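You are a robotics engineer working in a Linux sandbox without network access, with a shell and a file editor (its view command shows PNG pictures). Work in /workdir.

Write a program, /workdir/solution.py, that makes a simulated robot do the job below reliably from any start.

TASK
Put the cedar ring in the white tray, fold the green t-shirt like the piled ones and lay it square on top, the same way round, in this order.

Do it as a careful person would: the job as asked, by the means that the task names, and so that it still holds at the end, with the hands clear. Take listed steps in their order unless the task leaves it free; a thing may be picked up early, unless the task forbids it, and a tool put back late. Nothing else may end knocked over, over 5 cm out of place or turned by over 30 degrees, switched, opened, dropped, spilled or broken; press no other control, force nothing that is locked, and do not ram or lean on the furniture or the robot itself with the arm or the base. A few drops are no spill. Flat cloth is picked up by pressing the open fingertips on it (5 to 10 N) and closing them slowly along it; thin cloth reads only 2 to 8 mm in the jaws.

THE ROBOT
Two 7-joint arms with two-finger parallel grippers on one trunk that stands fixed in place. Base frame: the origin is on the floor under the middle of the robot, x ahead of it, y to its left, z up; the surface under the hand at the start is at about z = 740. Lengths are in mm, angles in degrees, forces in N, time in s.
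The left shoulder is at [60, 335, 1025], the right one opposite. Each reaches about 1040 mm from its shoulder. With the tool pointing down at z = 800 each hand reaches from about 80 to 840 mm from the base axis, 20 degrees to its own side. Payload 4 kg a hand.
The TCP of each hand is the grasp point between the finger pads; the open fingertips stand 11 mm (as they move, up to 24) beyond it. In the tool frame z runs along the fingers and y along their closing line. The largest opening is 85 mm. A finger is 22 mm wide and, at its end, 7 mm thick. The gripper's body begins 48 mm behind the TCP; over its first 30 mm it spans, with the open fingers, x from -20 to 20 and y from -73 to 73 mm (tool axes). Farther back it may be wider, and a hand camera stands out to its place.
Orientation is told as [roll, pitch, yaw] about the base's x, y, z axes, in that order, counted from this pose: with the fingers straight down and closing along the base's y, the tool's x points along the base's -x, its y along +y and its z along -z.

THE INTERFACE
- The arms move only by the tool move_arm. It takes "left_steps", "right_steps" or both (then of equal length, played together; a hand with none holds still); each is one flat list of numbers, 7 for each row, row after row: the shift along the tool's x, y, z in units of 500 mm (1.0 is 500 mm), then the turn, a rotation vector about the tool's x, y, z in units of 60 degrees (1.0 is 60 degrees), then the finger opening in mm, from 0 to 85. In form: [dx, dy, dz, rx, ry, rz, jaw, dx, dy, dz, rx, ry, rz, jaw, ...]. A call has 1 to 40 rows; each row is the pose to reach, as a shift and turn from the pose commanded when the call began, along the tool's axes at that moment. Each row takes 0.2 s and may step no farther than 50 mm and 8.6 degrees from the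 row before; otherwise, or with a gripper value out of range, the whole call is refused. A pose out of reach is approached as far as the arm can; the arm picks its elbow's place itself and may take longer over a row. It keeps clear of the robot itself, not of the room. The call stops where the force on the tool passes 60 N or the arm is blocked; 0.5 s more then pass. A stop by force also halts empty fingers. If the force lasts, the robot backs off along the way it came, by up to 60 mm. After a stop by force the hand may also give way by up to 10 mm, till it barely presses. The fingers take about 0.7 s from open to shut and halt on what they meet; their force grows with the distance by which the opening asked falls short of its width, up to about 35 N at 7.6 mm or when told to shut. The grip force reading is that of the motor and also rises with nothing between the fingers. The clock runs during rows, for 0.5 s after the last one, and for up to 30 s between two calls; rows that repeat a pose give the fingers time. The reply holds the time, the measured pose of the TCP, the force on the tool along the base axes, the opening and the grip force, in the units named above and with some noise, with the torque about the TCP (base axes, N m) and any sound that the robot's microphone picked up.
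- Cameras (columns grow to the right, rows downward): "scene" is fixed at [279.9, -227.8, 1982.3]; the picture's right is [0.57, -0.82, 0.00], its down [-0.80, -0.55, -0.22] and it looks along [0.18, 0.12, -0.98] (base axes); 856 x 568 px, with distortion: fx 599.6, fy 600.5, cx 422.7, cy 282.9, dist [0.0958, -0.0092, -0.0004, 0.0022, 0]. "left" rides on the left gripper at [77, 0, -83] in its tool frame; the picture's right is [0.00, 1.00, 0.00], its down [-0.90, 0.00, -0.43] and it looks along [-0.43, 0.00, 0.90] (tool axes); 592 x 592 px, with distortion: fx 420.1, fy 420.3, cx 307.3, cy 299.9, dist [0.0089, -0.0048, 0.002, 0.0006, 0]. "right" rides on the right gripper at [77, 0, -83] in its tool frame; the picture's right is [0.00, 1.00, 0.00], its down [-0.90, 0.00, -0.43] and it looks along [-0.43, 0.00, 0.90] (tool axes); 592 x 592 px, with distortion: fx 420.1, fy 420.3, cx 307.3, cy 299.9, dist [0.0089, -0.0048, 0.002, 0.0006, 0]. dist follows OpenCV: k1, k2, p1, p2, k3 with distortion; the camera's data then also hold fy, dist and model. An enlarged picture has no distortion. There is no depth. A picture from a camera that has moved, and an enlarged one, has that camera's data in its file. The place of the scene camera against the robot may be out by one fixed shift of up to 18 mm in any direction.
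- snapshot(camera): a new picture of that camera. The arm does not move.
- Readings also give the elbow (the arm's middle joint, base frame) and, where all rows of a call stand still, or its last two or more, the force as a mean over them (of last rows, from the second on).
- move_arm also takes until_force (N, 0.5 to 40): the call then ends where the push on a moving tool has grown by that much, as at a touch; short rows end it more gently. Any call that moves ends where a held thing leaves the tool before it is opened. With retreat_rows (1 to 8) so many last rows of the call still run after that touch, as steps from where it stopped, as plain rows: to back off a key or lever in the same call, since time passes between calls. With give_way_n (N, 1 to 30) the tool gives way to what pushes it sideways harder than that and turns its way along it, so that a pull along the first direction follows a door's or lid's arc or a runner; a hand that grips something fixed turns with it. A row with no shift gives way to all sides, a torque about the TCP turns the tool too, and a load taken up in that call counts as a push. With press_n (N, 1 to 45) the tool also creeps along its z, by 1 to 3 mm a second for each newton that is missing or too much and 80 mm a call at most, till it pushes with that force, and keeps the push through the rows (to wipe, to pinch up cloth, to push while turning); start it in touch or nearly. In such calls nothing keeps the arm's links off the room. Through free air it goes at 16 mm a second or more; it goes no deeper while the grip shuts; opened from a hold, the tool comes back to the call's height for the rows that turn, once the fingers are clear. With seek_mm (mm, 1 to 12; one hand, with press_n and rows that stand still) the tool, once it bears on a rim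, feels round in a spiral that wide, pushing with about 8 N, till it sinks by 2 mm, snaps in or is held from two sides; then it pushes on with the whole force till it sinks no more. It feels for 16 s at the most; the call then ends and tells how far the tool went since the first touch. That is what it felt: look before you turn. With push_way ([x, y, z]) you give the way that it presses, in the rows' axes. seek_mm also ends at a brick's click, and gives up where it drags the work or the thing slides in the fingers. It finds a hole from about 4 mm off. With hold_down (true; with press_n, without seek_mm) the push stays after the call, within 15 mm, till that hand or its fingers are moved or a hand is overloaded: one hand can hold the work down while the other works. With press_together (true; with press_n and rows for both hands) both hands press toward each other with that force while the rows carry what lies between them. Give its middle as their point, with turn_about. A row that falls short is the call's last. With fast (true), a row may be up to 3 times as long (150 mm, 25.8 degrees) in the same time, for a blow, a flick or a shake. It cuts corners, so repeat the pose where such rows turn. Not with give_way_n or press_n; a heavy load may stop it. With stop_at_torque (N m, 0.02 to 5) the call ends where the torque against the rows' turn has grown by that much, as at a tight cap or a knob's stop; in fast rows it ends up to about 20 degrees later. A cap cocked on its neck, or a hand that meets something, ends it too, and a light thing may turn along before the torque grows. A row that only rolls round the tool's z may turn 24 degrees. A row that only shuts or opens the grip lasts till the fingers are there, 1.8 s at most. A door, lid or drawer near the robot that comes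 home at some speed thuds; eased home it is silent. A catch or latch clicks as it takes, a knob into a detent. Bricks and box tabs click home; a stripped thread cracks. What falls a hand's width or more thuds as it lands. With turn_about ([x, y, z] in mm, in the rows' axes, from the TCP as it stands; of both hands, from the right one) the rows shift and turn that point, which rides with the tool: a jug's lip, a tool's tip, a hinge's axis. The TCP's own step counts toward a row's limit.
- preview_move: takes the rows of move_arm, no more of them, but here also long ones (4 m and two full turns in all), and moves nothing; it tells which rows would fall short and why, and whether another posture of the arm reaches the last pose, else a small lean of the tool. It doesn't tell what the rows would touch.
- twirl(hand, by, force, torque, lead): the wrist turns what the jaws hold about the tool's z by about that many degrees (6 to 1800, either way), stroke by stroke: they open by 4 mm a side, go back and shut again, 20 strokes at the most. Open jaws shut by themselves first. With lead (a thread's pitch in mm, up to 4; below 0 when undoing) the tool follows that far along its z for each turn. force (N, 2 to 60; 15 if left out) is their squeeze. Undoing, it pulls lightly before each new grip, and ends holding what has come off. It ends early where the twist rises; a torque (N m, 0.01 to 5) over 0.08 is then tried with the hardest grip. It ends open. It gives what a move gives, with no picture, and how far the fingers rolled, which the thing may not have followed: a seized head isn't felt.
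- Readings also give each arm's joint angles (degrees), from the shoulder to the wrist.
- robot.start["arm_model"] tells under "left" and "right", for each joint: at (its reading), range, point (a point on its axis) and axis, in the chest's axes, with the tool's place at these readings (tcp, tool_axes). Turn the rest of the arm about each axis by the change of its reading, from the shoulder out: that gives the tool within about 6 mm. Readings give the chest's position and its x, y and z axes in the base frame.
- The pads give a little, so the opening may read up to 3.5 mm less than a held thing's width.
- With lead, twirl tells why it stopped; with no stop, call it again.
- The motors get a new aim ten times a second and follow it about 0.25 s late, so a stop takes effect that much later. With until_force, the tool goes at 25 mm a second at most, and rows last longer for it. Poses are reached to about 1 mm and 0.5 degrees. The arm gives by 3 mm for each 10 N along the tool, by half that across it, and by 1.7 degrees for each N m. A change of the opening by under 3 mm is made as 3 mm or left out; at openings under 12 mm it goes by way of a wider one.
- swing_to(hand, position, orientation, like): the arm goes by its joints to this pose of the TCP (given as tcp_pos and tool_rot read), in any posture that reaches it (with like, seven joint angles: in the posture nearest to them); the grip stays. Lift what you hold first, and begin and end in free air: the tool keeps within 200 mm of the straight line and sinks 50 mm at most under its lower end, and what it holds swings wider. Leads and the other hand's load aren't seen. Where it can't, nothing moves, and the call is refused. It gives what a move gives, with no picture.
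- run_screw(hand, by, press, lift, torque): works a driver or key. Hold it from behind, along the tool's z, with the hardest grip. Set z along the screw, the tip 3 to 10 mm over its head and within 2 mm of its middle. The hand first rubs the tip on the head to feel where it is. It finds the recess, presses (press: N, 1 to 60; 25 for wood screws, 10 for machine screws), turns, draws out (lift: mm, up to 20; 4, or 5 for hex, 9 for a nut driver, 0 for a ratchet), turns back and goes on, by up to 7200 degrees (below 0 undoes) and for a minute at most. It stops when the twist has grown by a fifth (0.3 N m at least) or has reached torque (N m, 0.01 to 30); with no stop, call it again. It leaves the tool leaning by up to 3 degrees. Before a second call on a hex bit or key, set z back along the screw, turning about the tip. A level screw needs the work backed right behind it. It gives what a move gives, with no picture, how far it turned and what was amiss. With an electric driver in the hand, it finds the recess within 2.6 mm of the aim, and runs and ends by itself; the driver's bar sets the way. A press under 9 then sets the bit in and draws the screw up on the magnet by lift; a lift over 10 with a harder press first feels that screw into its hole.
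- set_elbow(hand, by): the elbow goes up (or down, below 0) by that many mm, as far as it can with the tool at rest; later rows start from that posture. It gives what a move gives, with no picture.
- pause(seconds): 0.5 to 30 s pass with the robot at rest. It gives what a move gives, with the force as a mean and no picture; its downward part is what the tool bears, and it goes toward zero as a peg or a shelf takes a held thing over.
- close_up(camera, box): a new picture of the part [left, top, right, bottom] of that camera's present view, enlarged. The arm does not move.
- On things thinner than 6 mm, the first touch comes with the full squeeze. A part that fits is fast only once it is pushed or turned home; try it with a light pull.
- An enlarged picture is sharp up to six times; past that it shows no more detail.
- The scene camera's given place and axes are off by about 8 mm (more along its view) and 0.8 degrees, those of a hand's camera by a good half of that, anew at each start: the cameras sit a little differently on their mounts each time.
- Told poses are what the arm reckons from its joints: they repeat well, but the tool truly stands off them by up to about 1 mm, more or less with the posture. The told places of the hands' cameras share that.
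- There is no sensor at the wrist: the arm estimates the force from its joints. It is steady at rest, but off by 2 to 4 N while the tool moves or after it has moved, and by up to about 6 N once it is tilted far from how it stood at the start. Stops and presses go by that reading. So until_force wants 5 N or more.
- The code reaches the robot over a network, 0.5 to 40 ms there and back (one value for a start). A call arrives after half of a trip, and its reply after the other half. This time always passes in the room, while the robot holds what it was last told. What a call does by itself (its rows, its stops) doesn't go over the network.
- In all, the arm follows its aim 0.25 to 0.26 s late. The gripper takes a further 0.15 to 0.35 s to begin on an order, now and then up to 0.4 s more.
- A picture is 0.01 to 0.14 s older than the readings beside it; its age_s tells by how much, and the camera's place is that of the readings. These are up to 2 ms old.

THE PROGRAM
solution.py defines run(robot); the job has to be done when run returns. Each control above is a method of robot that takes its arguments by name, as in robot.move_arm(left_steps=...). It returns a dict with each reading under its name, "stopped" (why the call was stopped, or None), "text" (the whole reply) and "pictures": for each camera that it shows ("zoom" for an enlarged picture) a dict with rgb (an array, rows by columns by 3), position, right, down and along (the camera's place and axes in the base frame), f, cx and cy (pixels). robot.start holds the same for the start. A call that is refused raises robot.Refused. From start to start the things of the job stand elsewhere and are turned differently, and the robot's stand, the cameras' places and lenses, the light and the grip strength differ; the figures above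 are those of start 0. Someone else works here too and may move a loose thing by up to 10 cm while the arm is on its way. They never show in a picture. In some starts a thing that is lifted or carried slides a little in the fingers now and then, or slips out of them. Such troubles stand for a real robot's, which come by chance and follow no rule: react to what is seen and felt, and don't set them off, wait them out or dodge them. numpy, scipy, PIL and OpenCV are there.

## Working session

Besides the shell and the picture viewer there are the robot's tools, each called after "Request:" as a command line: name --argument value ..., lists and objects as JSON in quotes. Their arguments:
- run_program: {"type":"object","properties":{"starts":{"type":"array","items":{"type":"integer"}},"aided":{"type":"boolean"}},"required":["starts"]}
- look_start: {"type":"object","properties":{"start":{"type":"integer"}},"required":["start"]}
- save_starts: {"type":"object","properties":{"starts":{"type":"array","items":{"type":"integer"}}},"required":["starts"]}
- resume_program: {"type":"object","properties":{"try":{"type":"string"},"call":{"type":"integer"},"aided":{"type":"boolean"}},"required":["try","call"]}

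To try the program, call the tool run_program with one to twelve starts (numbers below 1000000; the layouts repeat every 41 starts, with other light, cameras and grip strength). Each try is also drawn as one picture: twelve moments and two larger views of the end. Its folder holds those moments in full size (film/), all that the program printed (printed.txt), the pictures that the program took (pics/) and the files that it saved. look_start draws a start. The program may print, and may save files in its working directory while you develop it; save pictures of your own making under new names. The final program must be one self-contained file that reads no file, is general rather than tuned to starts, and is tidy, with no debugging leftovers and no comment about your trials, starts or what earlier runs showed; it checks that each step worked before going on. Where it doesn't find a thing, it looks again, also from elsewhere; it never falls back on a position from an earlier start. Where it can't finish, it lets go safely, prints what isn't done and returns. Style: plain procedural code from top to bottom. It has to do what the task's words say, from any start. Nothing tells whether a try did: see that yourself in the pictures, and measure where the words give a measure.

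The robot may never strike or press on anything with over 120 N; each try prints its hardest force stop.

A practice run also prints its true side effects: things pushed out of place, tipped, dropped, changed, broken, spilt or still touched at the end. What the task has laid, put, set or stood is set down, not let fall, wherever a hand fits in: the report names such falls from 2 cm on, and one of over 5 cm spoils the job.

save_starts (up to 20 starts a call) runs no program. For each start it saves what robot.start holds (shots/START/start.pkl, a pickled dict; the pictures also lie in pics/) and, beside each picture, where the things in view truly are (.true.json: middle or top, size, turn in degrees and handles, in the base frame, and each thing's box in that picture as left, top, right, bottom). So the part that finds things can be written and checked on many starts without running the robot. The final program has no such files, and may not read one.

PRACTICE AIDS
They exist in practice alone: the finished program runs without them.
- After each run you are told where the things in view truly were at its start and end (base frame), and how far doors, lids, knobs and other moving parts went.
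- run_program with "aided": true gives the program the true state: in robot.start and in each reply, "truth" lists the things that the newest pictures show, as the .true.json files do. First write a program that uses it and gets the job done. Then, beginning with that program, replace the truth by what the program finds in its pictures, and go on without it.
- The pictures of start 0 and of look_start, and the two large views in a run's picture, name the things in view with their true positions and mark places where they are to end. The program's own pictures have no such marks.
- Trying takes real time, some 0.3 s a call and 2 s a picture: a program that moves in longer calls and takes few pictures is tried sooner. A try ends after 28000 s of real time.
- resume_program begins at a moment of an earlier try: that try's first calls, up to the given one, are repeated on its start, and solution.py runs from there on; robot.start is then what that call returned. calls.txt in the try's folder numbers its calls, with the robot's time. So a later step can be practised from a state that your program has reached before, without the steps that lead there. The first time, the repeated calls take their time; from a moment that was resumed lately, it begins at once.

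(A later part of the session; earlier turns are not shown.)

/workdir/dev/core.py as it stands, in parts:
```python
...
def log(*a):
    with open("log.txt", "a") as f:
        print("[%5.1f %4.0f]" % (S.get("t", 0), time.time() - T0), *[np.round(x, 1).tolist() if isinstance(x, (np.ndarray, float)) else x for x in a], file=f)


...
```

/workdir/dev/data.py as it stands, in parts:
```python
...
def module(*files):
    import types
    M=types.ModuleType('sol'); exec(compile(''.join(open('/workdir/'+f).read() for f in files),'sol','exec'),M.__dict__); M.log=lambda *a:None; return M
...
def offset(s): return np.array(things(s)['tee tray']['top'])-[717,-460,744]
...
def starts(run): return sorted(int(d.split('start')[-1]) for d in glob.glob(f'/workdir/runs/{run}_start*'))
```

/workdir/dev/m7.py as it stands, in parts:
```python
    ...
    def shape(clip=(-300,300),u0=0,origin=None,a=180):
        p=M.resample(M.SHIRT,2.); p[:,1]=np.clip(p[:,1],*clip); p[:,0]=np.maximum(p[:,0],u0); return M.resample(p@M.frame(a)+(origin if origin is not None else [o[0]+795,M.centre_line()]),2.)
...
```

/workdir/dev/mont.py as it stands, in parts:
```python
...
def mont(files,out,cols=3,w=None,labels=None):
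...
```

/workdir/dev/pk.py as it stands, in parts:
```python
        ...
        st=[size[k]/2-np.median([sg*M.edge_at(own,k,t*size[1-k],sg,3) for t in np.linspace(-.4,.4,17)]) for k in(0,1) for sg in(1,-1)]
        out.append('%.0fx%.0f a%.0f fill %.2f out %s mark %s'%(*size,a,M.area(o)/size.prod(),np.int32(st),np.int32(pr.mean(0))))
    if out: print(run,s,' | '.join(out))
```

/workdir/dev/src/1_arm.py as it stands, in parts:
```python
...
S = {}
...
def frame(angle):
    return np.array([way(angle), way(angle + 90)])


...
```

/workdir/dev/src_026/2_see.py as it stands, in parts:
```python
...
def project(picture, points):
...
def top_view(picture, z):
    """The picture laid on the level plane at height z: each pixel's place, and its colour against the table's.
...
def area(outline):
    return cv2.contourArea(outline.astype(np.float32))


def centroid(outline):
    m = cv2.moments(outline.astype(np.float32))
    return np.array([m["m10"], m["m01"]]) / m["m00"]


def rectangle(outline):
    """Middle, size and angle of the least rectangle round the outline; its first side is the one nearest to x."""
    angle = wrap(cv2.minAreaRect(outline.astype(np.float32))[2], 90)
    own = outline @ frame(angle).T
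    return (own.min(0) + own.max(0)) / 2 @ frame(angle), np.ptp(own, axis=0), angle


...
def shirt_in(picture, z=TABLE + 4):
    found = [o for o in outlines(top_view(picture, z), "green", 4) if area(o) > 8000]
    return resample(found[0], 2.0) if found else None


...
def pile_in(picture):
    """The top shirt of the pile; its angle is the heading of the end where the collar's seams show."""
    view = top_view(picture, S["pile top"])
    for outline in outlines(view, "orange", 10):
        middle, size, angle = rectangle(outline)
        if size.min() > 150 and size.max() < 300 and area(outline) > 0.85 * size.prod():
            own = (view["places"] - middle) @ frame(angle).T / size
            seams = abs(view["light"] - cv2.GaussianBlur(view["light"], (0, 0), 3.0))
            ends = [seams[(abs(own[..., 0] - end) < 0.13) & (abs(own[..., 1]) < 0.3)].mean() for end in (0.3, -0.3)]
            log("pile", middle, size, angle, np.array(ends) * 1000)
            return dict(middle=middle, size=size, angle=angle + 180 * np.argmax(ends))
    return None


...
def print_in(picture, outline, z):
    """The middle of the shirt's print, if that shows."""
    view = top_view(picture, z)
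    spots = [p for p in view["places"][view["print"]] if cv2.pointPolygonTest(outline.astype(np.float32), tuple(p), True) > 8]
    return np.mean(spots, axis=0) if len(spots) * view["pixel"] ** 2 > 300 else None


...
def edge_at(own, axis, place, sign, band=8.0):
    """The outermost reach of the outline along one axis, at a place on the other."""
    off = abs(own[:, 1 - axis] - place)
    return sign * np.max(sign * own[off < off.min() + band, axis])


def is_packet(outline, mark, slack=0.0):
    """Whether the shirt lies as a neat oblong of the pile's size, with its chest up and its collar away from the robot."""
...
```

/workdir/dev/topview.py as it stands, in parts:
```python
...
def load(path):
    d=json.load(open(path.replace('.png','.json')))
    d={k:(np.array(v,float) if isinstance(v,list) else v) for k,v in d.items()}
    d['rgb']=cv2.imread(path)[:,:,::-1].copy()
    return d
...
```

Request:
run_program --starts '[100,101,102,103,104,105,106,107,108,109,110,111]'

```text
start 100: the program ran to its end; ended at 269 s after 105 calls; force stops 0; side effects: none; picture: runs/027_start100/film.png
truly, at the start (base frame, mm): cedar ring middle [485.0, 555.0, 790.0], turned -81.0 degrees; tee tray top [717.0, -360.0, 744.0], turned -90.0 degrees; green t-shirt middle [562.0, 86.0, 772.0], its own corners (two of the hem, then the upper outer ends) [[641.0, 90.0, 741.0], [569.0, 81.0, 741.0], [513.0, 184.0, 741.0], [617.0, 9.0, 741.0]], the middle of its top edge [478.0, 108.0, 745.0], 20% lying open; folded orange t-shirt middle [486.0, 560.0, 771.0], turned -89.0 degrees; folded red t-shirt middle [485.0, 552.0, 750.0], turned -91.0 degrees
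truly, at the end (base frame, mm): cedar ring middle [696.0, -364.0, 752.0], turned -76.0 degrees; tee tray top [717.0, -360.0, 744.0], turned -90.0 degrees; green t-shirt middle [479.0, 558.0, 796.0], its own corners (two of the hem, then the upper outer ends) [[549.0, 585.0, 785.0], [552.0, 538.0, 790.0], [494.0, 601.0, 798.0], [507.0, 552.0, 787.0]], the middle of its top edge [601.0, 554.0, 784.0], 26% lying open; cedar block middle [445.0, -385.0, 779.0], turned -73.0 degrees; brush middle [520.0, -385.0, 784.0], turned -88.0 degrees; folded grey shorts middle [486.0, -382.0, 763.0], turned -89.0 degrees; folded black shorts middle [473.0, -392.0, 747.0], turned -91.0 degrees

start 101: the program ran to its end; ended at 254 s after 106 calls; force stops 0; side effects: none; picture: runs/027_start101/film.png
truly, at the start (base frame, mm): cedar ring middle [435.0, 405.0, 790.0], turned -81.0 degrees; tee tray top [667.0, -510.0, 744.0], turned -90.0 degrees; green t-shirt middle [512.0, -64.0, 772.0], its own corners (two of the hem, then the upper outer ends) [[591.0, -60.0, 741.0], [519.0, -69.0, 741.0], [463.0, 34.0, 741.0], [567.0, -141.0, 741.0]], the middle of its top edge [428.0, -42.0, 745.0], 20% lying open; folded orange t-shirt middle [436.0, 410.0, 771.0], turned -89.0 degrees; folded red t-shirt middle [435.0, 402.0, 750.0], turned -91.0 degrees; blue shorts middle [671.0, 379.0, 775.0], its own corners (two of the hem, then the upper outer ends) [[622.0, 396.0, 745.0], [664.0, 280.0, 745.0], [705.0, 328.0, 745.0], [702.0, 373.0, 745.0]], the middle of its top edge [765.0, 409.0, 749.0], 26% lying open; tub middle [667.0, 380.0, 777.0], turned -90.0 degrees
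truly, at the end (base frame, mm): cedar ring middle [646.0, -507.0, 752.0], turned -76.0 degrees; tee tray top [667.0, -510.0, 744.0], turned -90.0 degrees; green t-shirt middle [425.0, 411.0, 797.0], its own corners (two of the hem, then the upper outer ends) [[478.0, 420.0, 787.0], [492.0, 398.0, 789.0], [426.0, 431.0, 804.0], [498.0, 421.0, 796.0]], the middle of its top edge [540.0, 397.0, 805.0], 26% lying open; cedar block middle [395.0, -535.0, 779.0], turned -73.0 degrees; brush middle [470.0, -535.0, 784.0], turned -88.0 degrees; folded grey shorts middle [436.0, -532.0, 763.0], turned -89.0 degrees; folded black shorts middle [423.0, -542.0, 747.0], turned -91.0 degrees; white tray middle [667.0, -510.0, 765.0], turned -90.0 degrees

start 102: the program ran to its end; ended at 281 s after 106 calls; force stops 0; side effects: none; picture: runs/027_start102/film.png
truly, at the start (base frame, mm): cedar ring middle [435.0, 605.0, 790.0], turned -81.0 degrees; tee tray top [667.0, -310.0, 744.0], turned -90.0 degrees; green t-shirt middle [512.0, 136.0, 772.0], its own corners (two of the hem, then the upper outer ends) [[591.0, 140.0, 741.0], [519.0, 131.0, 741.0], [463.0, 234.0, 741.0], [567.0, 59.0, 741.0]], the middle of its top edge [428.0, 158.0, 745.0], 20% lying open; folded orange t-shirt middle [436.0, 610.0, 771.0], turned -89.0 degrees; folded red t-shirt middle [435.0, 602.0, 750.0], turned -91.0 degrees; blue shorts middle [671.0, 579.0, 775.0], its own corners (two of the hem, then the upper outer ends) [[622.0, 596.0, 745.0], [664.0, 480.0, 745.0], [705.0, 528.0, 745.0], [702.0, 573.0, 745.0]], the middle of its top edge [765.0, 609.0, 749.0], 26% lying open; tub middle [667.0, 580.0, 777.0], turned -90.0 degrees; cedar block middle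 [395.0, -335.0, 779.0], turned -73.0 degrees; brush middle [470.0, -335.0, 784.0], turned -88.0 degrees; folded grey shorts middle [436.0, -332.0, 763.0], turned -89.0 degrees; box leaflet middle [879.0, 395.0, 873.0], turned -90.0 degrees; folded black shorts middle [423.0, -342.0, 747.0], turned -91.0 degrees
truly, at the end (base frame, mm): cedar ring middle [647.0, -315.0, 752.0], turned -77.0 degrees; tee tray top [667.0, -310.0, 744.0], turned -90.0 degrees; green t-shirt middle [424.0, 621.0, 796.0], its own corners (two of the hem, then the upper outer ends) [[503.0, 648.0, 791.0], [503.0, 603.0, 789.0], [429.0, 641.0, 812.0], [453.0, 619.0, 787.0]], the middle of its top edge [541.0, 620.0, 783.0], 26% lying open; cedar block middle [395.0, -335.0, 779.0], turned -73.0 degrees; brush middle [470.0, -335.0, 784.0], turned -88.0 degrees; folded grey shorts middle [436.0, -332.0, 763.0], turned -89.0 degrees; folded black shorts middle [423.0, -342.0, 747.0], turned -91.0 degrees; white tray middle [667.0, -310.0, 765.0], turned -90.0 degrees

start 103: the program ran to its end; ended at 282 s after 108 calls; force stops 0; side effects: none; picture: runs/027_start103/film.png
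truly, at the start (base frame, mm): cedar ring middle [535.0, 605.0, 790.0], turned -81.0 degrees; tee tray top [767.0, -310.0, 744.0], turned -90.0 degrees; green t-shirt middle [612.0, 136.0, 772.0], its own corners (two of the hem, then the upper outer ends) [[691.0, 140.0, 741.0], [619.0, 131.0, 741.0], [563.0, 234.0, 741.0], [667.0, 59.0, 741.0]], the middle of its top edge [528.0, 158.0, 745.0], 20% lying open; folded orange t-shirt middle [536.0, 610.0, 771.0], turned -89.0 degrees; folded red t-shirt middle [535.0, 602.0, 750.0], turned -91.0 degrees; blue shorts middle [771.0, 579.0, 775.0], its own corners (two of the hem, then the upper outer ends) [[722.0, 596.0, 745.0], [764.0, 480.0, 745.0], [805.0, 528.0, 745.0], [802.0, 573.0, 745.0]], the middle of its top edge [865.0, 609.0, 749.0], 26% lying open; tub middle [767.0, 580.0, 777.0], turned -90.0 degrees
truly, at the end (base frame, mm): cedar ring middle [741.0, -308.0, 752.0], turned -76.0 degrees; tee tray top [767.0, -310.0, 744.0], turned -90.0 degrees; green t-shirt middle [529.0, 609.0, 796.0], its own corners (two of the hem, then the upper outer ends) [[611.0, 641.0, 788.0], [584.0, 588.0, 787.0], [550.0, 648.0, 802.0], [570.0, 580.0, 794.0]], the middle of its top edge [651.0, 600.0, 783.0], 26% lying open; cedar block middle [495.0, -335.0, 779.0], turned -73.0 degrees; brush middle [570.0, -335.0, 784.0], turned -88.0 degrees; folded grey shorts middle [536.0, -332.0, 763.0], turned -89.0 degrees; folded black shorts middle [523.0, -342.0, 747.0], turned -91.0 degrees

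start 104: the program ran to its end; ended at 276 s after 105 calls; force stops 0; side effects: none; picture: runs/027_start104/film.png
truly, at the start (base frame, mm): cedar ring middle [535.0, 505.0, 790.0], turned -81.0 degrees; tee tray top [767.0, -410.0, 744.0], turned -90.0 degrees; green t-shirt middle [612.0, 36.0, 772.0], its own corners (two of the hem, then the upper outer ends) [[691.0, 40.0, 741.0], [619.0, 31.0, 741.0], [563.0, 134.0, 741.0], [667.0, -41.0, 741.0]], the middle of its top edge [528.0, 58.0, 745.0], 20% lying open; folded orange t-shirt middle [536.0, 510.0, 771.0], turned -89.0 degrees; folded red t-shirt middle [535.0, 502.0, 750.0], turned -91.0 degrees; cedar block middle [495.0, -435.0, 779.0], turned -73.0 degrees
truly, at the end (base frame, mm): cedar ring middle [750.0, -414.0, 752.0], turned -76.0 degrees; tee tray top [767.0, -410.0, 744.0], turned -90.0 degrees; green t-shirt middle [525.0, 512.0, 798.0], its own corners (two of the hem, then the upper outer ends) [[583.0, 537.0, 786.0], [560.0, 497.0, 786.0], [563.0, 538.0, 802.0], [549.0, 577.0, 812.0]], the middle of its top edge [645.0, 510.0, 783.0], 26% lying open; cedar block middle [495.0, -435.0, 779.0], turned -73.0 degrees; brush middle [570.0, -435.0, 784.0], turned -88.0 degrees; folded grey shorts middle [536.0, -432.0, 763.0], turned -89.0 degrees; folded black shorts middle [523.0, -442.0, 747.0], turned -91.0 degrees

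start 105: the program ran to its end; ended at 1156 s after 386 calls; force stops 0; side effects: none; picture: runs/027_start105/film.png
truly, at the start (base frame, mm): cedar ring middle [535.0, 555.0, 790.0], turned -81.0 degrees; tee tray top [767.0, -360.0, 744.0], turned -90.0 degrees; green t-shirt middle [618.0, 104.0, 772.0], its own corners (two of the hem, then the upper outer ends) [[539.0, 99.0, 741.0], [611.0, 108.0, 741.0], [667.0, 6.0, 741.0], [563.0, 181.0, 741.0]], the middle of its top edge [702.0, 82.0, 745.0], 20% lying open; cedar block middle [495.0, -385.0, 779.0], turned -73.0 degrees; folded grey shorts middle [536.0, -382.0, 763.0], turned -89.0 degrees; brush middle [570.0, -385.0, 784.0], turned -88.0 degrees
truly, at the end (base frame, mm): cedar ring middle [745.0, -365.0, 752.0], turned -75.0 degrees; tee tray top [767.0, -360.0, 744.0], turned -90.0 degrees; green t-shirt middle [627.0, 66.0, 747.0], its own corners (two of the hem, then the upper outer ends) [[844.0, 21.0, 753.0], [837.0, 141.0, 755.0], [530.0, 258.0, 749.0], [518.0, 80.0, 763.0]], the middle of its top edge [444.0, 44.0, 742.0], 68% lying open; candelabra leaflet middle [979.0, -175.0, 873.0], turned -90.0 degrees; box leaflet middle [979.0, 345.0, 873.0], turned -90.0 degrees; white tray middle [767.0, -360.0, 765.0], turned -90.0 degrees
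Setback: the cloth is not in the fingers
Setback: the cloth is not in the fingers
Not done: folding the shirt and laying it on the pile (the shirt does not come out neat)

start 106: the program ran to its end; ended at 274 s after 108 calls; force stops 0; side effects: none; picture: runs/027_start106/film.png
truly, at the start (base frame, mm): cedar ring middle [435.0, 505.0, 790.0], turned -81.0 degrees; tee tray top [667.0, -410.0, 744.0], turned -90.0 degrees; green t-shirt middle [518.0, 54.0, 772.0], its own corners (two of the hem, then the upper outer ends) [[439.0, 49.0, 741.0], [511.0, 58.0, 741.0], [567.0, -44.0, 741.0], [463.0, 131.0, 741.0]], the middle of its top edge [602.0, 32.0, 745.0], 20% lying open; brush middle [470.0, -435.0, 784.0], turned -88.0 degrees; cedar block middle [395.0, -435.0, 779.0], turned -73.0 degrees; folded grey shorts middle [436.0, -432.0, 763.0], turned -89.0 degrees; folded black shorts middle [423.0, -442.0, 747.0], turned -91.0 degrees
truly, at the end (base frame, mm): cedar ring middle [641.0, -402.0, 752.0], turned -75.0 degrees; tee tray top [667.0, -410.0, 744.0], turned -90.0 degrees; green t-shirt middle [429.0, 512.0, 796.0], its own corners (two of the hem, then the upper outer ends) [[513.0, 545.0, 786.0], [502.0, 495.0, 789.0], [435.0, 544.0, 791.0], [460.0, 554.0, 790.0]], the middle of its top edge [547.0, 503.0, 783.0], 26% lying open; cedar block middle [395.0, -435.0, 779.0], turned -73.0 degrees; brush middle [470.0, -435.0, 784.0], turned -88.0 degrees; folded grey shorts middle [436.0, -432.0, 763.0], turned -89.0 degrees; folded black shorts middle [423.0, -442.0, 747.0], turned -91.0 degrees; white tray middle [667.0, -410.0, 765.0], turned -90.0 degrees

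start 107: the program ran to its end; ended at 524 s after 188 calls; force stops 0; side effects: none; picture: runs/027_start107/film.png
truly, at the start (base frame, mm): cedar ring middle [485.0, 505.0, 790.0], turned -81.0 degrees; tee tray top [717.0, -410.0, 744.0], turned -90.0 degrees; green t-shirt middle [562.0, 36.0, 772.0], its own corners (two of the hem, then the upper outer ends) [[641.0, 40.0, 741.0], [569.0, 31.0, 741.0], [513.0, 134.0, 741.0], [617.0, -41.0, 741.0]], the middle of its top edge [478.0, 58.0, 745.0], 20% lying open; folded orange t-shirt middle [486.0, 510.0, 771.0], turned -89.0 degrees; folded red t-shirt middle [485.0, 502.0, 750.0], turned -91.0 degrees; blue shorts middle [721.0, 479.0, 775.0], its own corners (two of the hem, then the upper outer ends) [[672.0, 496.0, 745.0], [714.0, 380.0, 745.0], [755.0, 428.0, 745.0], [752.0, 473.0, 745.0]], the middle of its top edge [815.0, 509.0, 749.0], 26% lying open; tub middle [717.0, 480.0, 777.0], turned -90.0 degrees
truly, at the end (base frame, mm): cedar ring middle [699.0, -408.0, 752.0], turned -76.0 degrees; tee tray top [717.0, -410.0, 744.0], turned -90.0 degrees; green t-shirt middle [476.0, 520.0, 797.0], its own corners (two of the hem, then the upper outer ends) [[551.0, 540.0, 789.0], [532.0, 488.0, 785.0], [487.0, 520.0, 804.0], [516.0, 555.0, 790.0]], the middle of its top edge [587.0, 514.0, 783.0], 25% lying open; cedar block middle [445.0, -435.0, 779.0], turned -73.0 degrees; brush middle [520.0, -435.0, 784.0], turned -88.0 degrees; folded grey shorts middle [486.0, -432.0, 763.0], turned -89.0 degrees; folded black shorts middle [473.0, -442.0, 747.0], turned -91.0 degrees

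start 108: the program ran to its end; ended at 288 s after 124 calls; force stops 0; side effects: none; picture: runs/027_start108/film.png
truly, at the start (base frame, mm): cedar ring middle [485.0, 455.0, 790.0], turned -81.0 degrees; tee tray top [717.0, -460.0, 744.0], turned -90.0 degrees; green t-shirt middle [562.0, -14.0, 772.0], its own corners (two of the hem, then the upper outer ends) [[641.0, -10.0, 741.0], [569.0, -19.0, 741.0], [513.0, 84.0, 741.0], [617.0, -91.0, 741.0]], the middle of its top edge [478.0, 8.0, 745.0], 20% lying open
truly, at the end (base frame, mm): cedar ring middle [698.0, -460.0, 752.0], turned -74.0 degrees; tee tray top [717.0, -460.0, 744.0], turned -90.0 degrees; green t-shirt middle [466.0, 466.0, 796.0], its own corners (two of the hem, then the upper outer ends) [[522.0, 490.0, 789.0], [518.0, 439.0, 791.0], [509.0, 506.0, 798.0], [483.0, 511.0, 790.0]], the middle of its top edge [589.0, 465.0, 783.0], 28% lying open; cedar block middle [445.0, -485.0, 779.0], turned -73.0 degrees; brush middle [520.0, -485.0, 784.0], turned -88.0 degrees; folded grey shorts middle [486.0, -482.0, 763.0], turned -89.0 degrees; folded black shorts middle [473.0, -492.0, 747.0], turned -91.0 degrees
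Setback: stopped in row 7 (right hand): the held thing left the tool; the commanded pose is now the measured one

start 109: the program ran to its end; ended at 267 s after 107 calls; force stops 0; side effects: none; picture: runs/027_start109/film.png
truly, at the start (base frame, mm): cedar ring middle [535.0, 455.0, 790.0], turned -81.0 degrees; tee tray top [767.0, -460.0, 744.0], turned -90.0 degrees; green t-shirt middle [612.0, -14.0, 772.0], its own corners (two of the hem, then the upper outer ends) [[691.0, -10.0, 741.0], [619.0, -19.0, 741.0], [563.0, 84.0, 741.0], [667.0, -91.0, 741.0]], the middle of its top edge [528.0, 8.0, 745.0], 20% lying open; cedar block middle [495.0, -485.0, 779.0], turned -73.0 degrees; brush middle [570.0, -485.0, 784.0], turned -88.0 degrees; folded grey shorts middle [536.0, -482.0, 763.0], turned -89.0 degrees; folded black shorts middle [523.0, -492.0, 747.0], turned -91.0 degrees
truly, at the end (base frame, mm): cedar ring middle [747.0, -463.0, 752.0], turned -75.0 degrees; tee tray top [767.0, -460.0, 744.0], turned -90.0 degrees; green t-shirt middle [518.0, 460.0, 796.0], its own corners (two of the hem, then the upper outer ends) [[583.0, 476.0, 789.0], [588.0, 439.0, 790.0], [522.0, 488.0, 800.0], [530.0, 435.0, 788.0]], the middle of its top edge [639.0, 453.0, 783.0], 27% lying open; cedar block middle [495.0, -485.0, 779.0], turned -73.0 degrees; folded grey shorts middle [536.0, -482.0, 763.0], turned -89.0 degrees; brush middle [570.0, -485.0, 784.0], turned -88.0 degrees; folded black shorts middle [523.0, -492.0, 747.0], turned -91.0 degrees
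Setback: stopped in row 15 (left hand): the held thing left the tool; the commanded pose is now the measured one

start 110: the program ran to its end; ended at 624 s after 218 calls; force stops 0; side effects: none; picture: runs/027_start110/film.png
truly, at the start (base frame, mm): cedar ring middle [535.0, 505.0, 790.0], turned -81.0 degrees; tee tray top [767.0, -410.0, 744.0], turned -90.0 degrees; green t-shirt middle [618.0, 54.0, 772.0], its own corners (two of the hem, then the upper outer ends) [[539.0, 49.0, 741.0], [611.0, 58.0, 741.0], [667.0, -44.0, 741.0], [563.0, 131.0, 741.0]], the middle of its top edge [702.0, 32.0, 745.0], 20% lying open; cedar block middle [495.0, -435.0, 779.0], turned -73.0 degrees; brush middle [570.0, -435.0, 784.0], turned -88.0 degrees; folded grey shorts middle [536.0, -432.0, 763.0], turned -89.0 degrees; folded black shorts middle [523.0, -442.0, 747.0], turned -91.0 degrees; folded orange t-shirt middle [536.0, 510.0, 771.0], turned -89.0 degrees; folded red t-shirt middle [535.0, 502.0, 750.0], turned -91.0 degrees; white tray middle [767.0, -410.0, 765.0], turned -90.0 degrees
truly, at the end (base frame, mm): cedar ring middle [748.0, -410.0, 752.0], turned -76.0 degrees; tee tray top [767.0, -410.0, 744.0], turned -90.0 degrees; green t-shirt middle [526.0, 510.0, 797.0], its own corners (two of the hem, then the upper outer ends) [[598.0, 513.0, 793.0], [602.0, 484.0, 794.0], [493.0, 457.0, 793.0], [601.0, 499.0, 797.0]], the middle of its top edge [631.0, 486.0, 783.0], 24% lying open; cedar block middle [495.0, -435.0, 779.0], turned -73.0 degrees; brush middle [570.0, -435.0, 784.0], turned -88.0 degrees; folded grey shorts middle [536.0, -432.0, 763.0], turned -89.0 degrees; folded black shorts middle [523.0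, -442.0, 747.0], turned -91.0 degrees
Setback: the ring is no longer there

start 111: the program ran to its end; ended at 277 s after 105 calls; force stops 0; side effects: none; picture: runs/027_start111/film.png
truly, at the start (base frame, mm): cedar ring middle [535.0, 555.0, 790.0], turned -81.0 degrees; tee tray top [767.0, -360.0, 744.0], turned -90.0 degrees; green t-shirt middle [612.0, 86.0, 772.0], its own corners (two of the hem, then the upper outer ends) [[691.0, 90.0, 741.0], [619.0, 81.0, 741.0], [563.0, 184.0, 741.0], [667.0, 9.0, 741.0]], the middle of its top edge [528.0, 108.0, 745.0], 20% lying open; folded orange t-shirt middle [536.0, 560.0, 771.0], turned -89.0 degrees; cedar block middle [495.0, -385.0, 779.0], turned -73.0 degrees; folded red t-shirt middle [535.0, 552.0, 750.0], turned -91.0 degrees; brush middle [570.0, -385.0, 784.0], turned -88.0 degrees; folded grey shorts middle [536.0, -382.0, 763.0], turned -89.0 degrees
truly, at the end (base frame, mm): cedar ring middle [742.0, -368.0, 752.0], turned -75.0 degrees; tee tray top [767.0, -360.0, 744.0], turned -90.0 degrees; green t-shirt middle [526.0, 558.0, 796.0], its own corners (two of the hem, then the upper outer ends) [[591.0, 578.0, 791.0], [594.0, 543.0, 790.0], [532.0, 581.0, 806.0], [588.0, 584.0, 800.0]], the middle of its top edge [616.0, 548.0, 803.0], 26% lying open; cedar block middle [495.0, -385.0, 779.0], turned -73.0 degrees; brush middle [570.0, -385.0, 784.0], turned -88.0 degrees; folded grey shorts middle [536.0, -382.0, 763.0], turned -89.0 degrees; folded black shorts middle [523.0, -392.0, 747.0], turned -91.0 degrees
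```

```bash
cd /workdir/dev; cat data.py; cat > all.py <<'E'
"""all.py RUN START [width cols lo hi]: every look at the table, as a top view (no log needed)"""
from data import *
from mont import mont
M=module('dev/src/1_arm.py','dev/src/2_see.py'); ims=[];ls=[]
run,s=sys.argv[1],int(sys.argv[2]); off=offset(s%41)
F=[f for f in sorted(glob.glob(f'/workdir/runs/{run}_start{s}/pics/*_left.png')+glob.glob(f'/workdir/runs/{run}_start{s}/pics/*_right.png')) if '000_' not in f]
n=0
for f in F[8:]:
    j=json.load(open(f[:-4]+'.json'))
    if j['position'][2]<1250 or abs(j['position'][1]-off[1])>200: continue
    p=load(f); c=np.array([580+off[0],off[1]-15]); t=np.linspace(300,-300,300); G=np.dstack(np.meshgrid(t,t,indexing='ij'))+c
    ims.append(cv2.remap(p['rgb'],*M.project(p,np.dstack([G,np.full((300,300),745)])),cv2.INTER_LINEAR)[...,::-1].copy()); ls.append(f'{s}:{f.split("/")[-1][:3]}')
a=[int(v) for v in sys.argv[3:]]+[200,8,0,99][len(sys.argv)-3:]
mont(ims[a[2]:a[3]],'t.png',a[1],a[0],ls[a[2]:a[3]]); print(len(ims))
E
python all.py 027 105 190 9
```

```text
import glob,json,sys,numpy as np,cv2,importlib.util
sys.path.insert(0,'/workdir/dev')
from topview import load
def module(*files):
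    import types
    M=types.ModuleType('sol'); exec(compile(''.join(open('/workdir/'+f).read() for f in files),'sol','exec'),M.__dict__); M.log=lambda *a:None; return M
def things(s): return {t['name']:t for t in json.load(open(f'/workdir/shots/{s if s<40 else 27}/pics/000_scene.true.json'))['things']}
def offset(s): return np.array(things(s)['tee tray']['top'])-[717,-460,744]
def pics(run,s): return [load(f) for f in sorted(glob.glob(f'/workdir/runs/{run}_start{s}/pics/*.png')) if '000_' not in f]
def starts(run): return sorted(int(d.split('start')[-1]) for d in glob.glob(f'/workdir/runs/{run}_start*'))
40
```

View /workdir/dev/t.png

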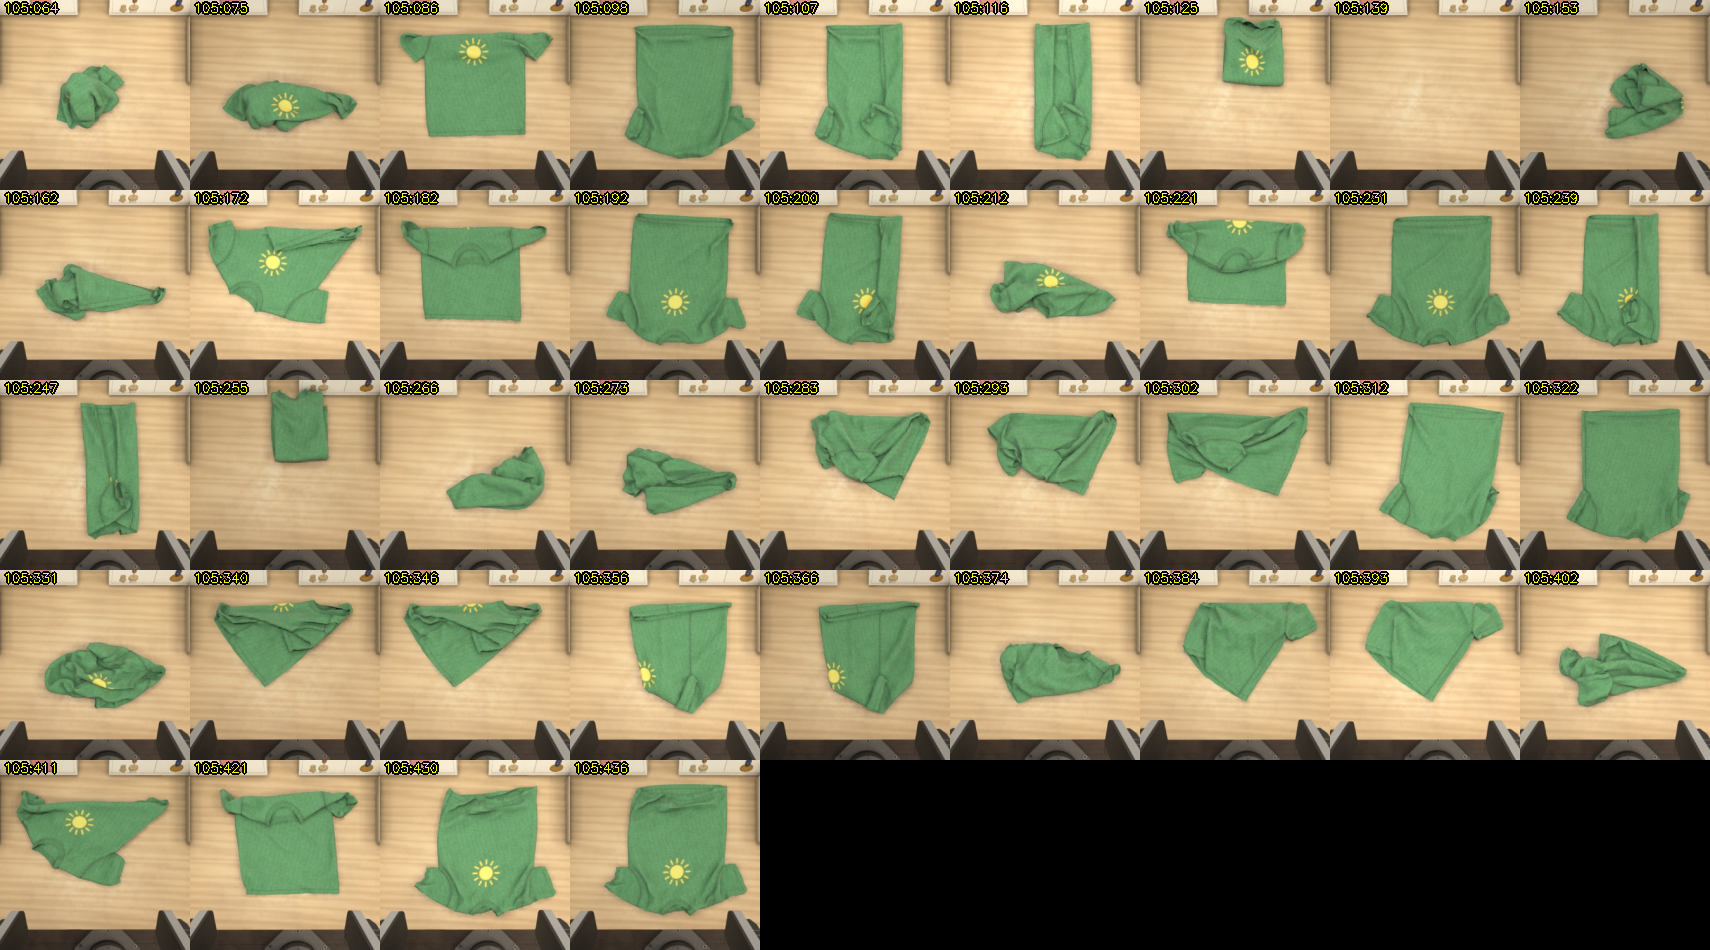

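```bash
cd /workdir/dev; cat > pr.py <<'E'
"""print colours: for pictures with the packet, the sun's and the cloth's colours against the wood"""
from data import *
M=module('dev/src/1_arm.py','dev/src/2_see.py')
def colours(p,z=760):
    ticks=np.linspace(-0.8,0.8,600)*(p['position'][2]-z); places=np.dstack(np.meshgrid(ticks,ticks,indexing='ij'))+p['position'][:2]
    rgb=cv2.remap(p['rgb'],*M.project(p,np.dstack([places,np.full(places.shape[:2],z)])),cv2.INTER_LINEAR)
    logs=np.log(cv2.GaussianBlur(rgb.astype(np.float32),(0,0),1.0)+4)
    return places,rgb,np.dstack([logs.mean(2),-np.diff(logs,axis=2)])-M.S['left wood']
for run in sys.argv[1].split(','):
  for s in (map(int,sys.argv[2].split(',')) if len(sys.argv)>2 else starts(run)):
    M.S.clear(); F=[f for f in sorted(glob.glob(f'/workdir/runs/{run}_start{s}/pics/*_left.png')) if '000_' not in f]
    p=load(F[0]); p['camera']='left'; M.top_view(p,744); n=0
    for f in F[8:]:
        p=load(f); p['camera']='left'
        if p['position'][2]<1250: continue
        o=M.shirt_in(p,760)
        if o is None: continue
        P,rgb,C=colours(p); px=P[1,0,0]-P[0,0,0]
        m=cv2.erode(cv2.fillPoly(np.zeros((600,600),np.uint8),[np.int32(((o-P[0,0])/px)[:,::-1])],1),np.ones((11,11)))>0
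        cloth=np.median(C[m],0); sun=m&(C[...,1]>cloth[1]+.3)&(C[...,0]>cloth[0]+.3)
        sun=cv2.erode(sun.astype(np.uint8),np.ones((5,5)))>0
        if sun.sum()<100: continue
        print(run,s,f[-12:-9],'sun',np.median(rgb[sun],0).astype(int),np.median(C[sun],0).round(2),'cloth',np.median(rgb[m],0).astype(int),cloth.round(2),'found' if M.print_in(p,o,760) is not None else 'MISSED', 'wood',np.exp(M.S['left wood'][0]).round())
        n+=1
        if n>=int(sys.argv[3]) if len(sys.argv)>3 else n>=2: break
E
python pr.py 027 105 9; python pr.py 027
```

```text
027 105 075 sun [238 224 109] [ 0.08 -0.1   0.42] cloth [101 149  99] [-0.35 -0.54  0.1 ] found wood 169.0
027 105 086 sun [246 235 119] [ 0.14 -0.12  0.38] cloth [105 156 104] [-0.31 -0.55  0.1 ] found wood 169.0
027 105 125 sun [255 240 115] [ 0.15 -0.11  0.44] cloth [109 160 107] [-0.28 -0.54  0.1 ] found wood 169.0
027 105 137 sun [233 198  70] [-0.1  -0.    0.72] cloth [ 85 127  82] [-0.52 -0.56  0.12] found wood 169.0
027 105 142 sun [235 200  71] [-0.09 -0.01  0.71] cloth [ 86 128  83] [-0.51 -0.56  0.12] found wood 169.0
027 105 172 sun [255 255 132] [ 0.21 -0.17  0.36] cloth [113 168 113] [-0.24 -0.55  0.1 ] MISSED wood 169.0
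027 105 192 sun [238 229 117] [ 0.11 -0.13  0.37] cloth [ 99 148  99] [-0.37 -0.55  0.1 ] MISSED wood 169.0
027 105 200 sun [245 230 111] [ 0.11 -0.1   0.43] cloth [101 151 101] [-0.34 -0.55  0.1 ] found wood 169.0
027 105 212 sun [255 242 118] [ 0.16 -0.12  0.41] cloth [105 154 103] [-0.32 -0.54  0.1 ] found wood 169.0
027 100 074 sun [255 196  64] [ 0.05 -0.01  0.74] cloth [ 89 122  79] [-0.38 -0.56  0.08] found wood 145.0
027 100 086 sun [232 175  57] [-0.06  0.01  0.75] cloth [ 83 114  74] [-0.45 -0.57  0.09] found wood 145.0
027 101 074 sun [237 190  63] [ 0.02 -0.01  0.72] cloth [ 83 119  75] [-0.42 -0.56  0.09] found wood 144.0
027 101 085 sun [235 187  62] [-0.    0.    0.73] cloth [ 86 124  79] [-0.38 -0.57  0.09] found wood 144.0
027 102 074 sun [255 254  99] [-0.02 -0.16  0.62] cloth [110 162 110] [-0.41 -0.54  0.08] found wood 195.0
027 102 086 sun [254 245  86] [-0.09 -0.12  0.73] cloth [107 161 109] [-0.42 -0.56  0.09] found wood 195.0
027 103 075 sun [239 195  72] [0.13 0.01 0.7 ] cloth [ 80 117  81] [-0.35 -0.56  0.08] found wood 136.0
027 103 087 sun [223 181  66] [0.05 0.01 0.71] cloth [ 77 114  80] [-0.38 -0.58  0.09] found wood 136.0
027 104 073 sun [255 239  85] [ 0.02 -0.09  0.69] cloth [102 154  99] [-0.36 -0.57  0.1 ] found wood 173.0
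027 104 124 sun [254 219  75] [-0.04 -0.01  0.72] cloth [ 93 140  91] [-0.45 -0.56  0.1 ] found wood 173.0
027 105 075 sun [238 224 109] [ 0.08 -0.1   0.42] cloth [101 149  99] [-0.35 -0.54  0.1 ] found wood 169.0
027 105 086 sun [246 235 119] [ 0.14 -0.12  0.38] cloth [105 156 104] [-0.31 -0.55  0.1 ] found wood 169.0
027 106 075 sun [242 198  67] [ 0.1  -0.    0.71] cloth [ 86 124  80] [-0.33 -0.56  0.09] found wood 138.0
027 106 086 sun [233 190  64] [ 0.06 -0.01  0.73] cloth [ 85 125  81] [-0.33 -0.58  0.09] found wood 138.0
027 107 072 sun [216 177  61] [0.03 0.01 0.72] cloth [ 69 102  68] [-0.48 -0.57  0.08] found wood 134.0
027 107 084 sun [205 166  57] [-0.03  0.01  0.73] cloth [ 71 107  71] [-0.44 -0.58  0.09] found wood 134.0
027 108 096 sun [225 191  70] [-0.03  0.01  0.71] cloth [ 75 116  80] [-0.5  -0.56  0.08] found wood 154.0
027 108 108 sun [191 163  58] [-0.2  -0.    0.72] cloth [ 69 108  74] [-0.58 -0.58  0.08] found wood 154.0
027 109 076 sun [255 251 124] [ 0.08 -0.2   0.4 ] cloth [115 159 106] [-0.37 -0.53  0.1 ] found wood 187.0
027 109 088 sun [252 225 105] [-0.01 -0.1   0.45] cloth [106 150 100] [-0.43 -0.55  0.1 ] found wood 187.0
027 110 081 sun [209 178  63] [ 0.05 -0.    0.72] cloth [ 69 107  73] [-0.42 -0.58  0.09] found wood 130.0
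027 110 158 sun [170 143  47] [-0.18  0.02  0.76] cloth [60 93 61] [-0.56 -0.57  0.1 ] found wood 130.0
027 111 073 sun [255 230  92] [ 0.04 -0.13  0.53] cloth [104 147  90] [-0.4  -0.56  0.11] found wood 173.0
027 111 085 sun [255 229  89] [ 0.03 -0.13  0.56] cloth [105 148  92] [-0.39 -0.57  0.1 ] found wood 173.0
```

```bash
cd /workdir/dev; sed -n '1,6p;120,130p' ../runs/027_start105/calls.txt | cut -c1-260; cat > res.py <<'E'
"""res.py RUNS [starts]: every look at the shirt on the pile, with the program's measures (no log needed)"""
from data import *
from mont import mont
M=module('dev/src/1_arm.py','dev/src/2_see.py'); ims=[];ls=[]
for run in sys.argv[1].split(','):
  for s in (map(int,sys.argv[2].split(',')) if len(sys.argv)>2 and sys.argv[2]!='-' else starts(run)):
    M.S.clear(); off=offset(s%41); M.S['pile top']=782
    F=[f for f in sorted(glob.glob(f'/workdir/runs/{run}_start{s}/pics/*_left.png')) if '000_' not in f]
    p=load(F[0]); p['camera']='left'; M.top_view(p,744); pile=None; fresh=False
    for f in F[4:]:
        p=load(f); p['camera']='left'
        if p['position'][2]<1250 or p['position'][1]-off[1]<350: continue
        o=M.shirt_in(p,797)
        if o is None or M.centroid(o)[1]-off[1]<350:
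            q=M.pile_in(p)
            if q: pile=q; fresh=True; M.S.setdefault('packet',q['size']+[12,10])
            continue
        if not fresh: continue
        fresh=False
        own=(o-pile['middle'])@M.frame(pile['angle']).T; mark=M.print_in(p,o,812); c,size,a=M.rectangle(own)
        misses=np.r_[own.max(0),-own.min(0)]-np.tile(M.S['packet']/2,2)
        mid,sz,an=M.rectangle(o); ow=(o-mid)@M.frame(an).T
        bul=[sz[k]/2-np.median([sd*M.edge_at(ow,k,t*sz[1-k],sd,3) for t in np.linspace(-.4,.4,17)]) for k in (0,1) for sd in (1,-1)]
        ok=M.is_packet(o,mark) and max(abs(misses))<20 and abs(a)<8
        print(run,s,f[-12:-9],'size',size.round(),'want',M.S['packet'].round(),'mid',c.round(),'ang %.0f'%a,'miss',misses.round(),'fill %.2f'%(M.area(o)/size.prod()),'bulge',np.round(bul),'mark',None if mark is None else (M.frame(an)@(mark-mid)).round(),'OK' if ok else 'REJECT')
        t=np.linspace(150,-150,260); G=np.dstack(np.meshgrid(t,t,indexing='ij'))+pile['middle']
        pic=cv2.remap(p['rgb'],*M.project(p,np.dstack([G,np.full((260,260),800)])),cv2.INTER_CUBIC)[...,::-1].astype(np.float32)
        ims.append(np.clip(pic*125/np.median(pic[70:190,70:190,1]),0,255).astype(np.uint8)); ls.append(f'{s}'+('' if ok else ' rej'))
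mont(ims,'t.png',int(sys.argv[4]) if len(sys.argv)>4 else 7,int(sys.argv[3]) if len(sys.argv)>3 else 240,ls)
E
python res.py 027
```

```text
1 7.5 s swing_to
2 14.4 s swing_to
3 17.5 s move_arm
4 17.5 s snapshot
5 20.7 s move_arm
6 20.7 s snapshot
120 322.0 s snapshot
121 326.1 s move_arm
122 328.3 s move_arm
123 331.0 s move_arm
124 339.0 s move_arm
125 341.9 s move_arm
126 344.2 s move_arm
127 344.2 s snapshot
128 348.0 s move_arm
129 349.7 s move_arm
130 351.4 s move_arm
027 100 136 size [227. 181.] want [222. 184.] mid [3. 1.] ang 2 miss [ 6. -1. -0.  0.] fill 0.92 bulge [3. 1. 3. 2.] mark [-42.   0.] OK
027 101 136 size [227. 181.] want [224. 185.] mid [1. 1.] ang 2 miss [ 4. -4.  1. -0.] fill 0.88 bulge [ 5.  2. 10.  3.] mark [-43.   1.] OK
027 102 136 size [223. 192.] want [223. 186.] mid [-0. 14.] ang 1 miss [  0.  16.  -0. -10.] fill 0.87 bulge [ 7.  2. 13.  1.] mark [-45.  -4.] OK
027 103 139 size [232. 175.] want [218. 180.] mid [ 8. -2.] ang 1 miss [15. -3. -2.  0.] fill 0.90 bulge [9. 2. 3. 3.] mark [-35.  -9.] OK
027 104 135 size [230. 185.] want [221. 183.] mid [ 3. -1.] ang 2 miss [ 9. -3.  1.  5.] fill 0.87 bulge [9. 2. 6. 2.] mark [-28.   5.] OK
027 105 137 size [224. 192.] want [221. 183.] mid [ 8. -0.] ang -2 miss [10.  8. -6.  2.] fill 0.84 bulge [ 6.  3.  8. 11.] mark [-42.   3.] REJECT
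027 106 138 size [224. 184.] want [220. 181.] mid [6. 3.] ang 1 miss [10.  3. -5.  0.] fill 0.87 bulge [ 9.  2. 11.  1.] mark [-41.  -4.] OK
027 107 230 size [221. 180.] want [224. 185.] mid [0. 8.] ang -1 miss [-2.  8. -1. -8.] fill 0.90 bulge [9. 3. 4. 3.] mark [-37.  -2.] OK
027 108 156 size [238. 182.] want [224. 186.] mid [-5.  4.] ang -0 miss [ 2.  2. 11. -6.] fill 0.90 bulge [9. 1. 3. 5.] mark [-33.   2.] OK
027 109 138 size [231. 183.] want [225. 185.] mid [-1. -3.] ang -4 miss [-1.  4.  6. -1.] fill 0.89 bulge [10.  1.  3.  4.] mark [-40.   5.] OK
027 110 153 size [225. 177.] want [220. 183.] mid [ 4. -4.] ang 1 miss [ 8. -9. -2.  4.] fill 0.84 bulge [15.  2.  8.  1.] mark [-41.  -8.] REJECT
027 110 262 size [222. 171.] want [220. 183.] mid [1. 5.] ang 1 miss [ 4. -2. -1. -9.] fill 0.85 bulge [11.  4. 11.  2.] mark [-40.  -9.] OK
027 111 135 size [222. 183.] want [224. 185.] mid [ 0. -7.] ang -2 miss [-3. -5. -1.  5.] fill 0.89 bulge [15.  1. -0.  3.] mark [-37.  11.] OK
```

View /workdir/dev/t.png

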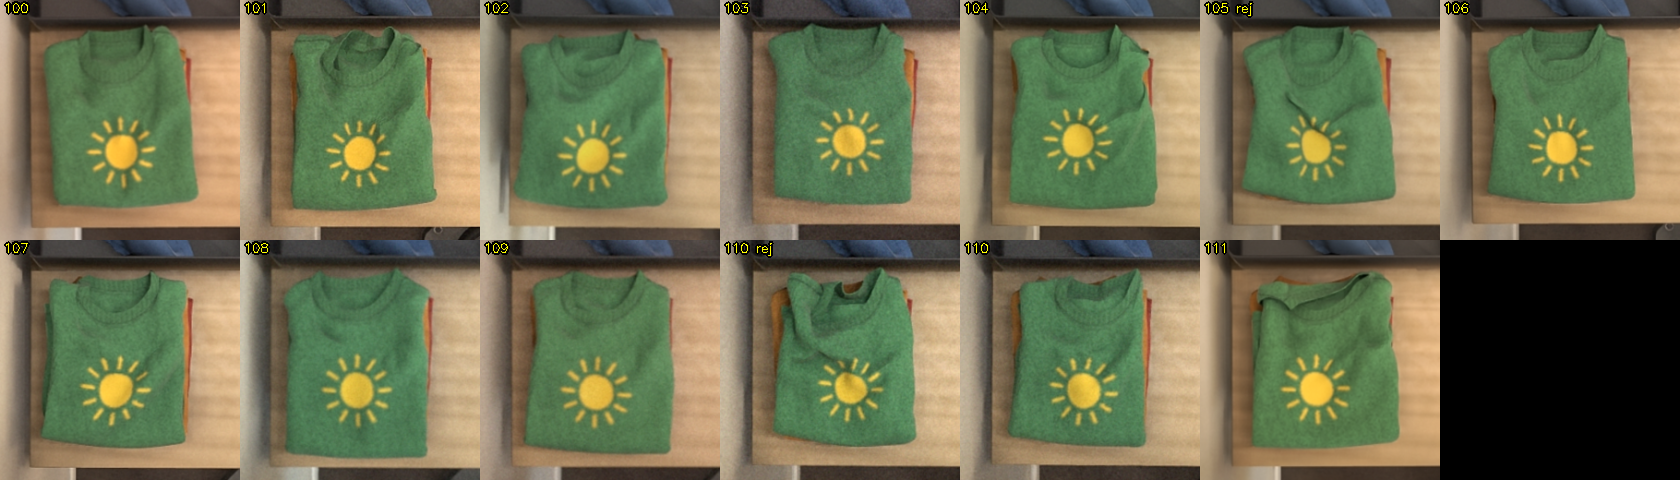

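```bash
cd /workdir/dev; python pp.py 027; python - <<'E'
import cv2
a=cv2.imread('t.png'); cv2.imwrite('t1.png',a)
E
python all.py 027 107 170 10; cp t.png t2.png; python all.py 027 110 170 10; python - <<'E'
import cv2,numpy as np
a,b=cv2.imread('t2.png'),cv2.imread('t.png'); cv2.imwrite('t2.png',np.vstack([a,b]))
E
```

```text
17
20
```

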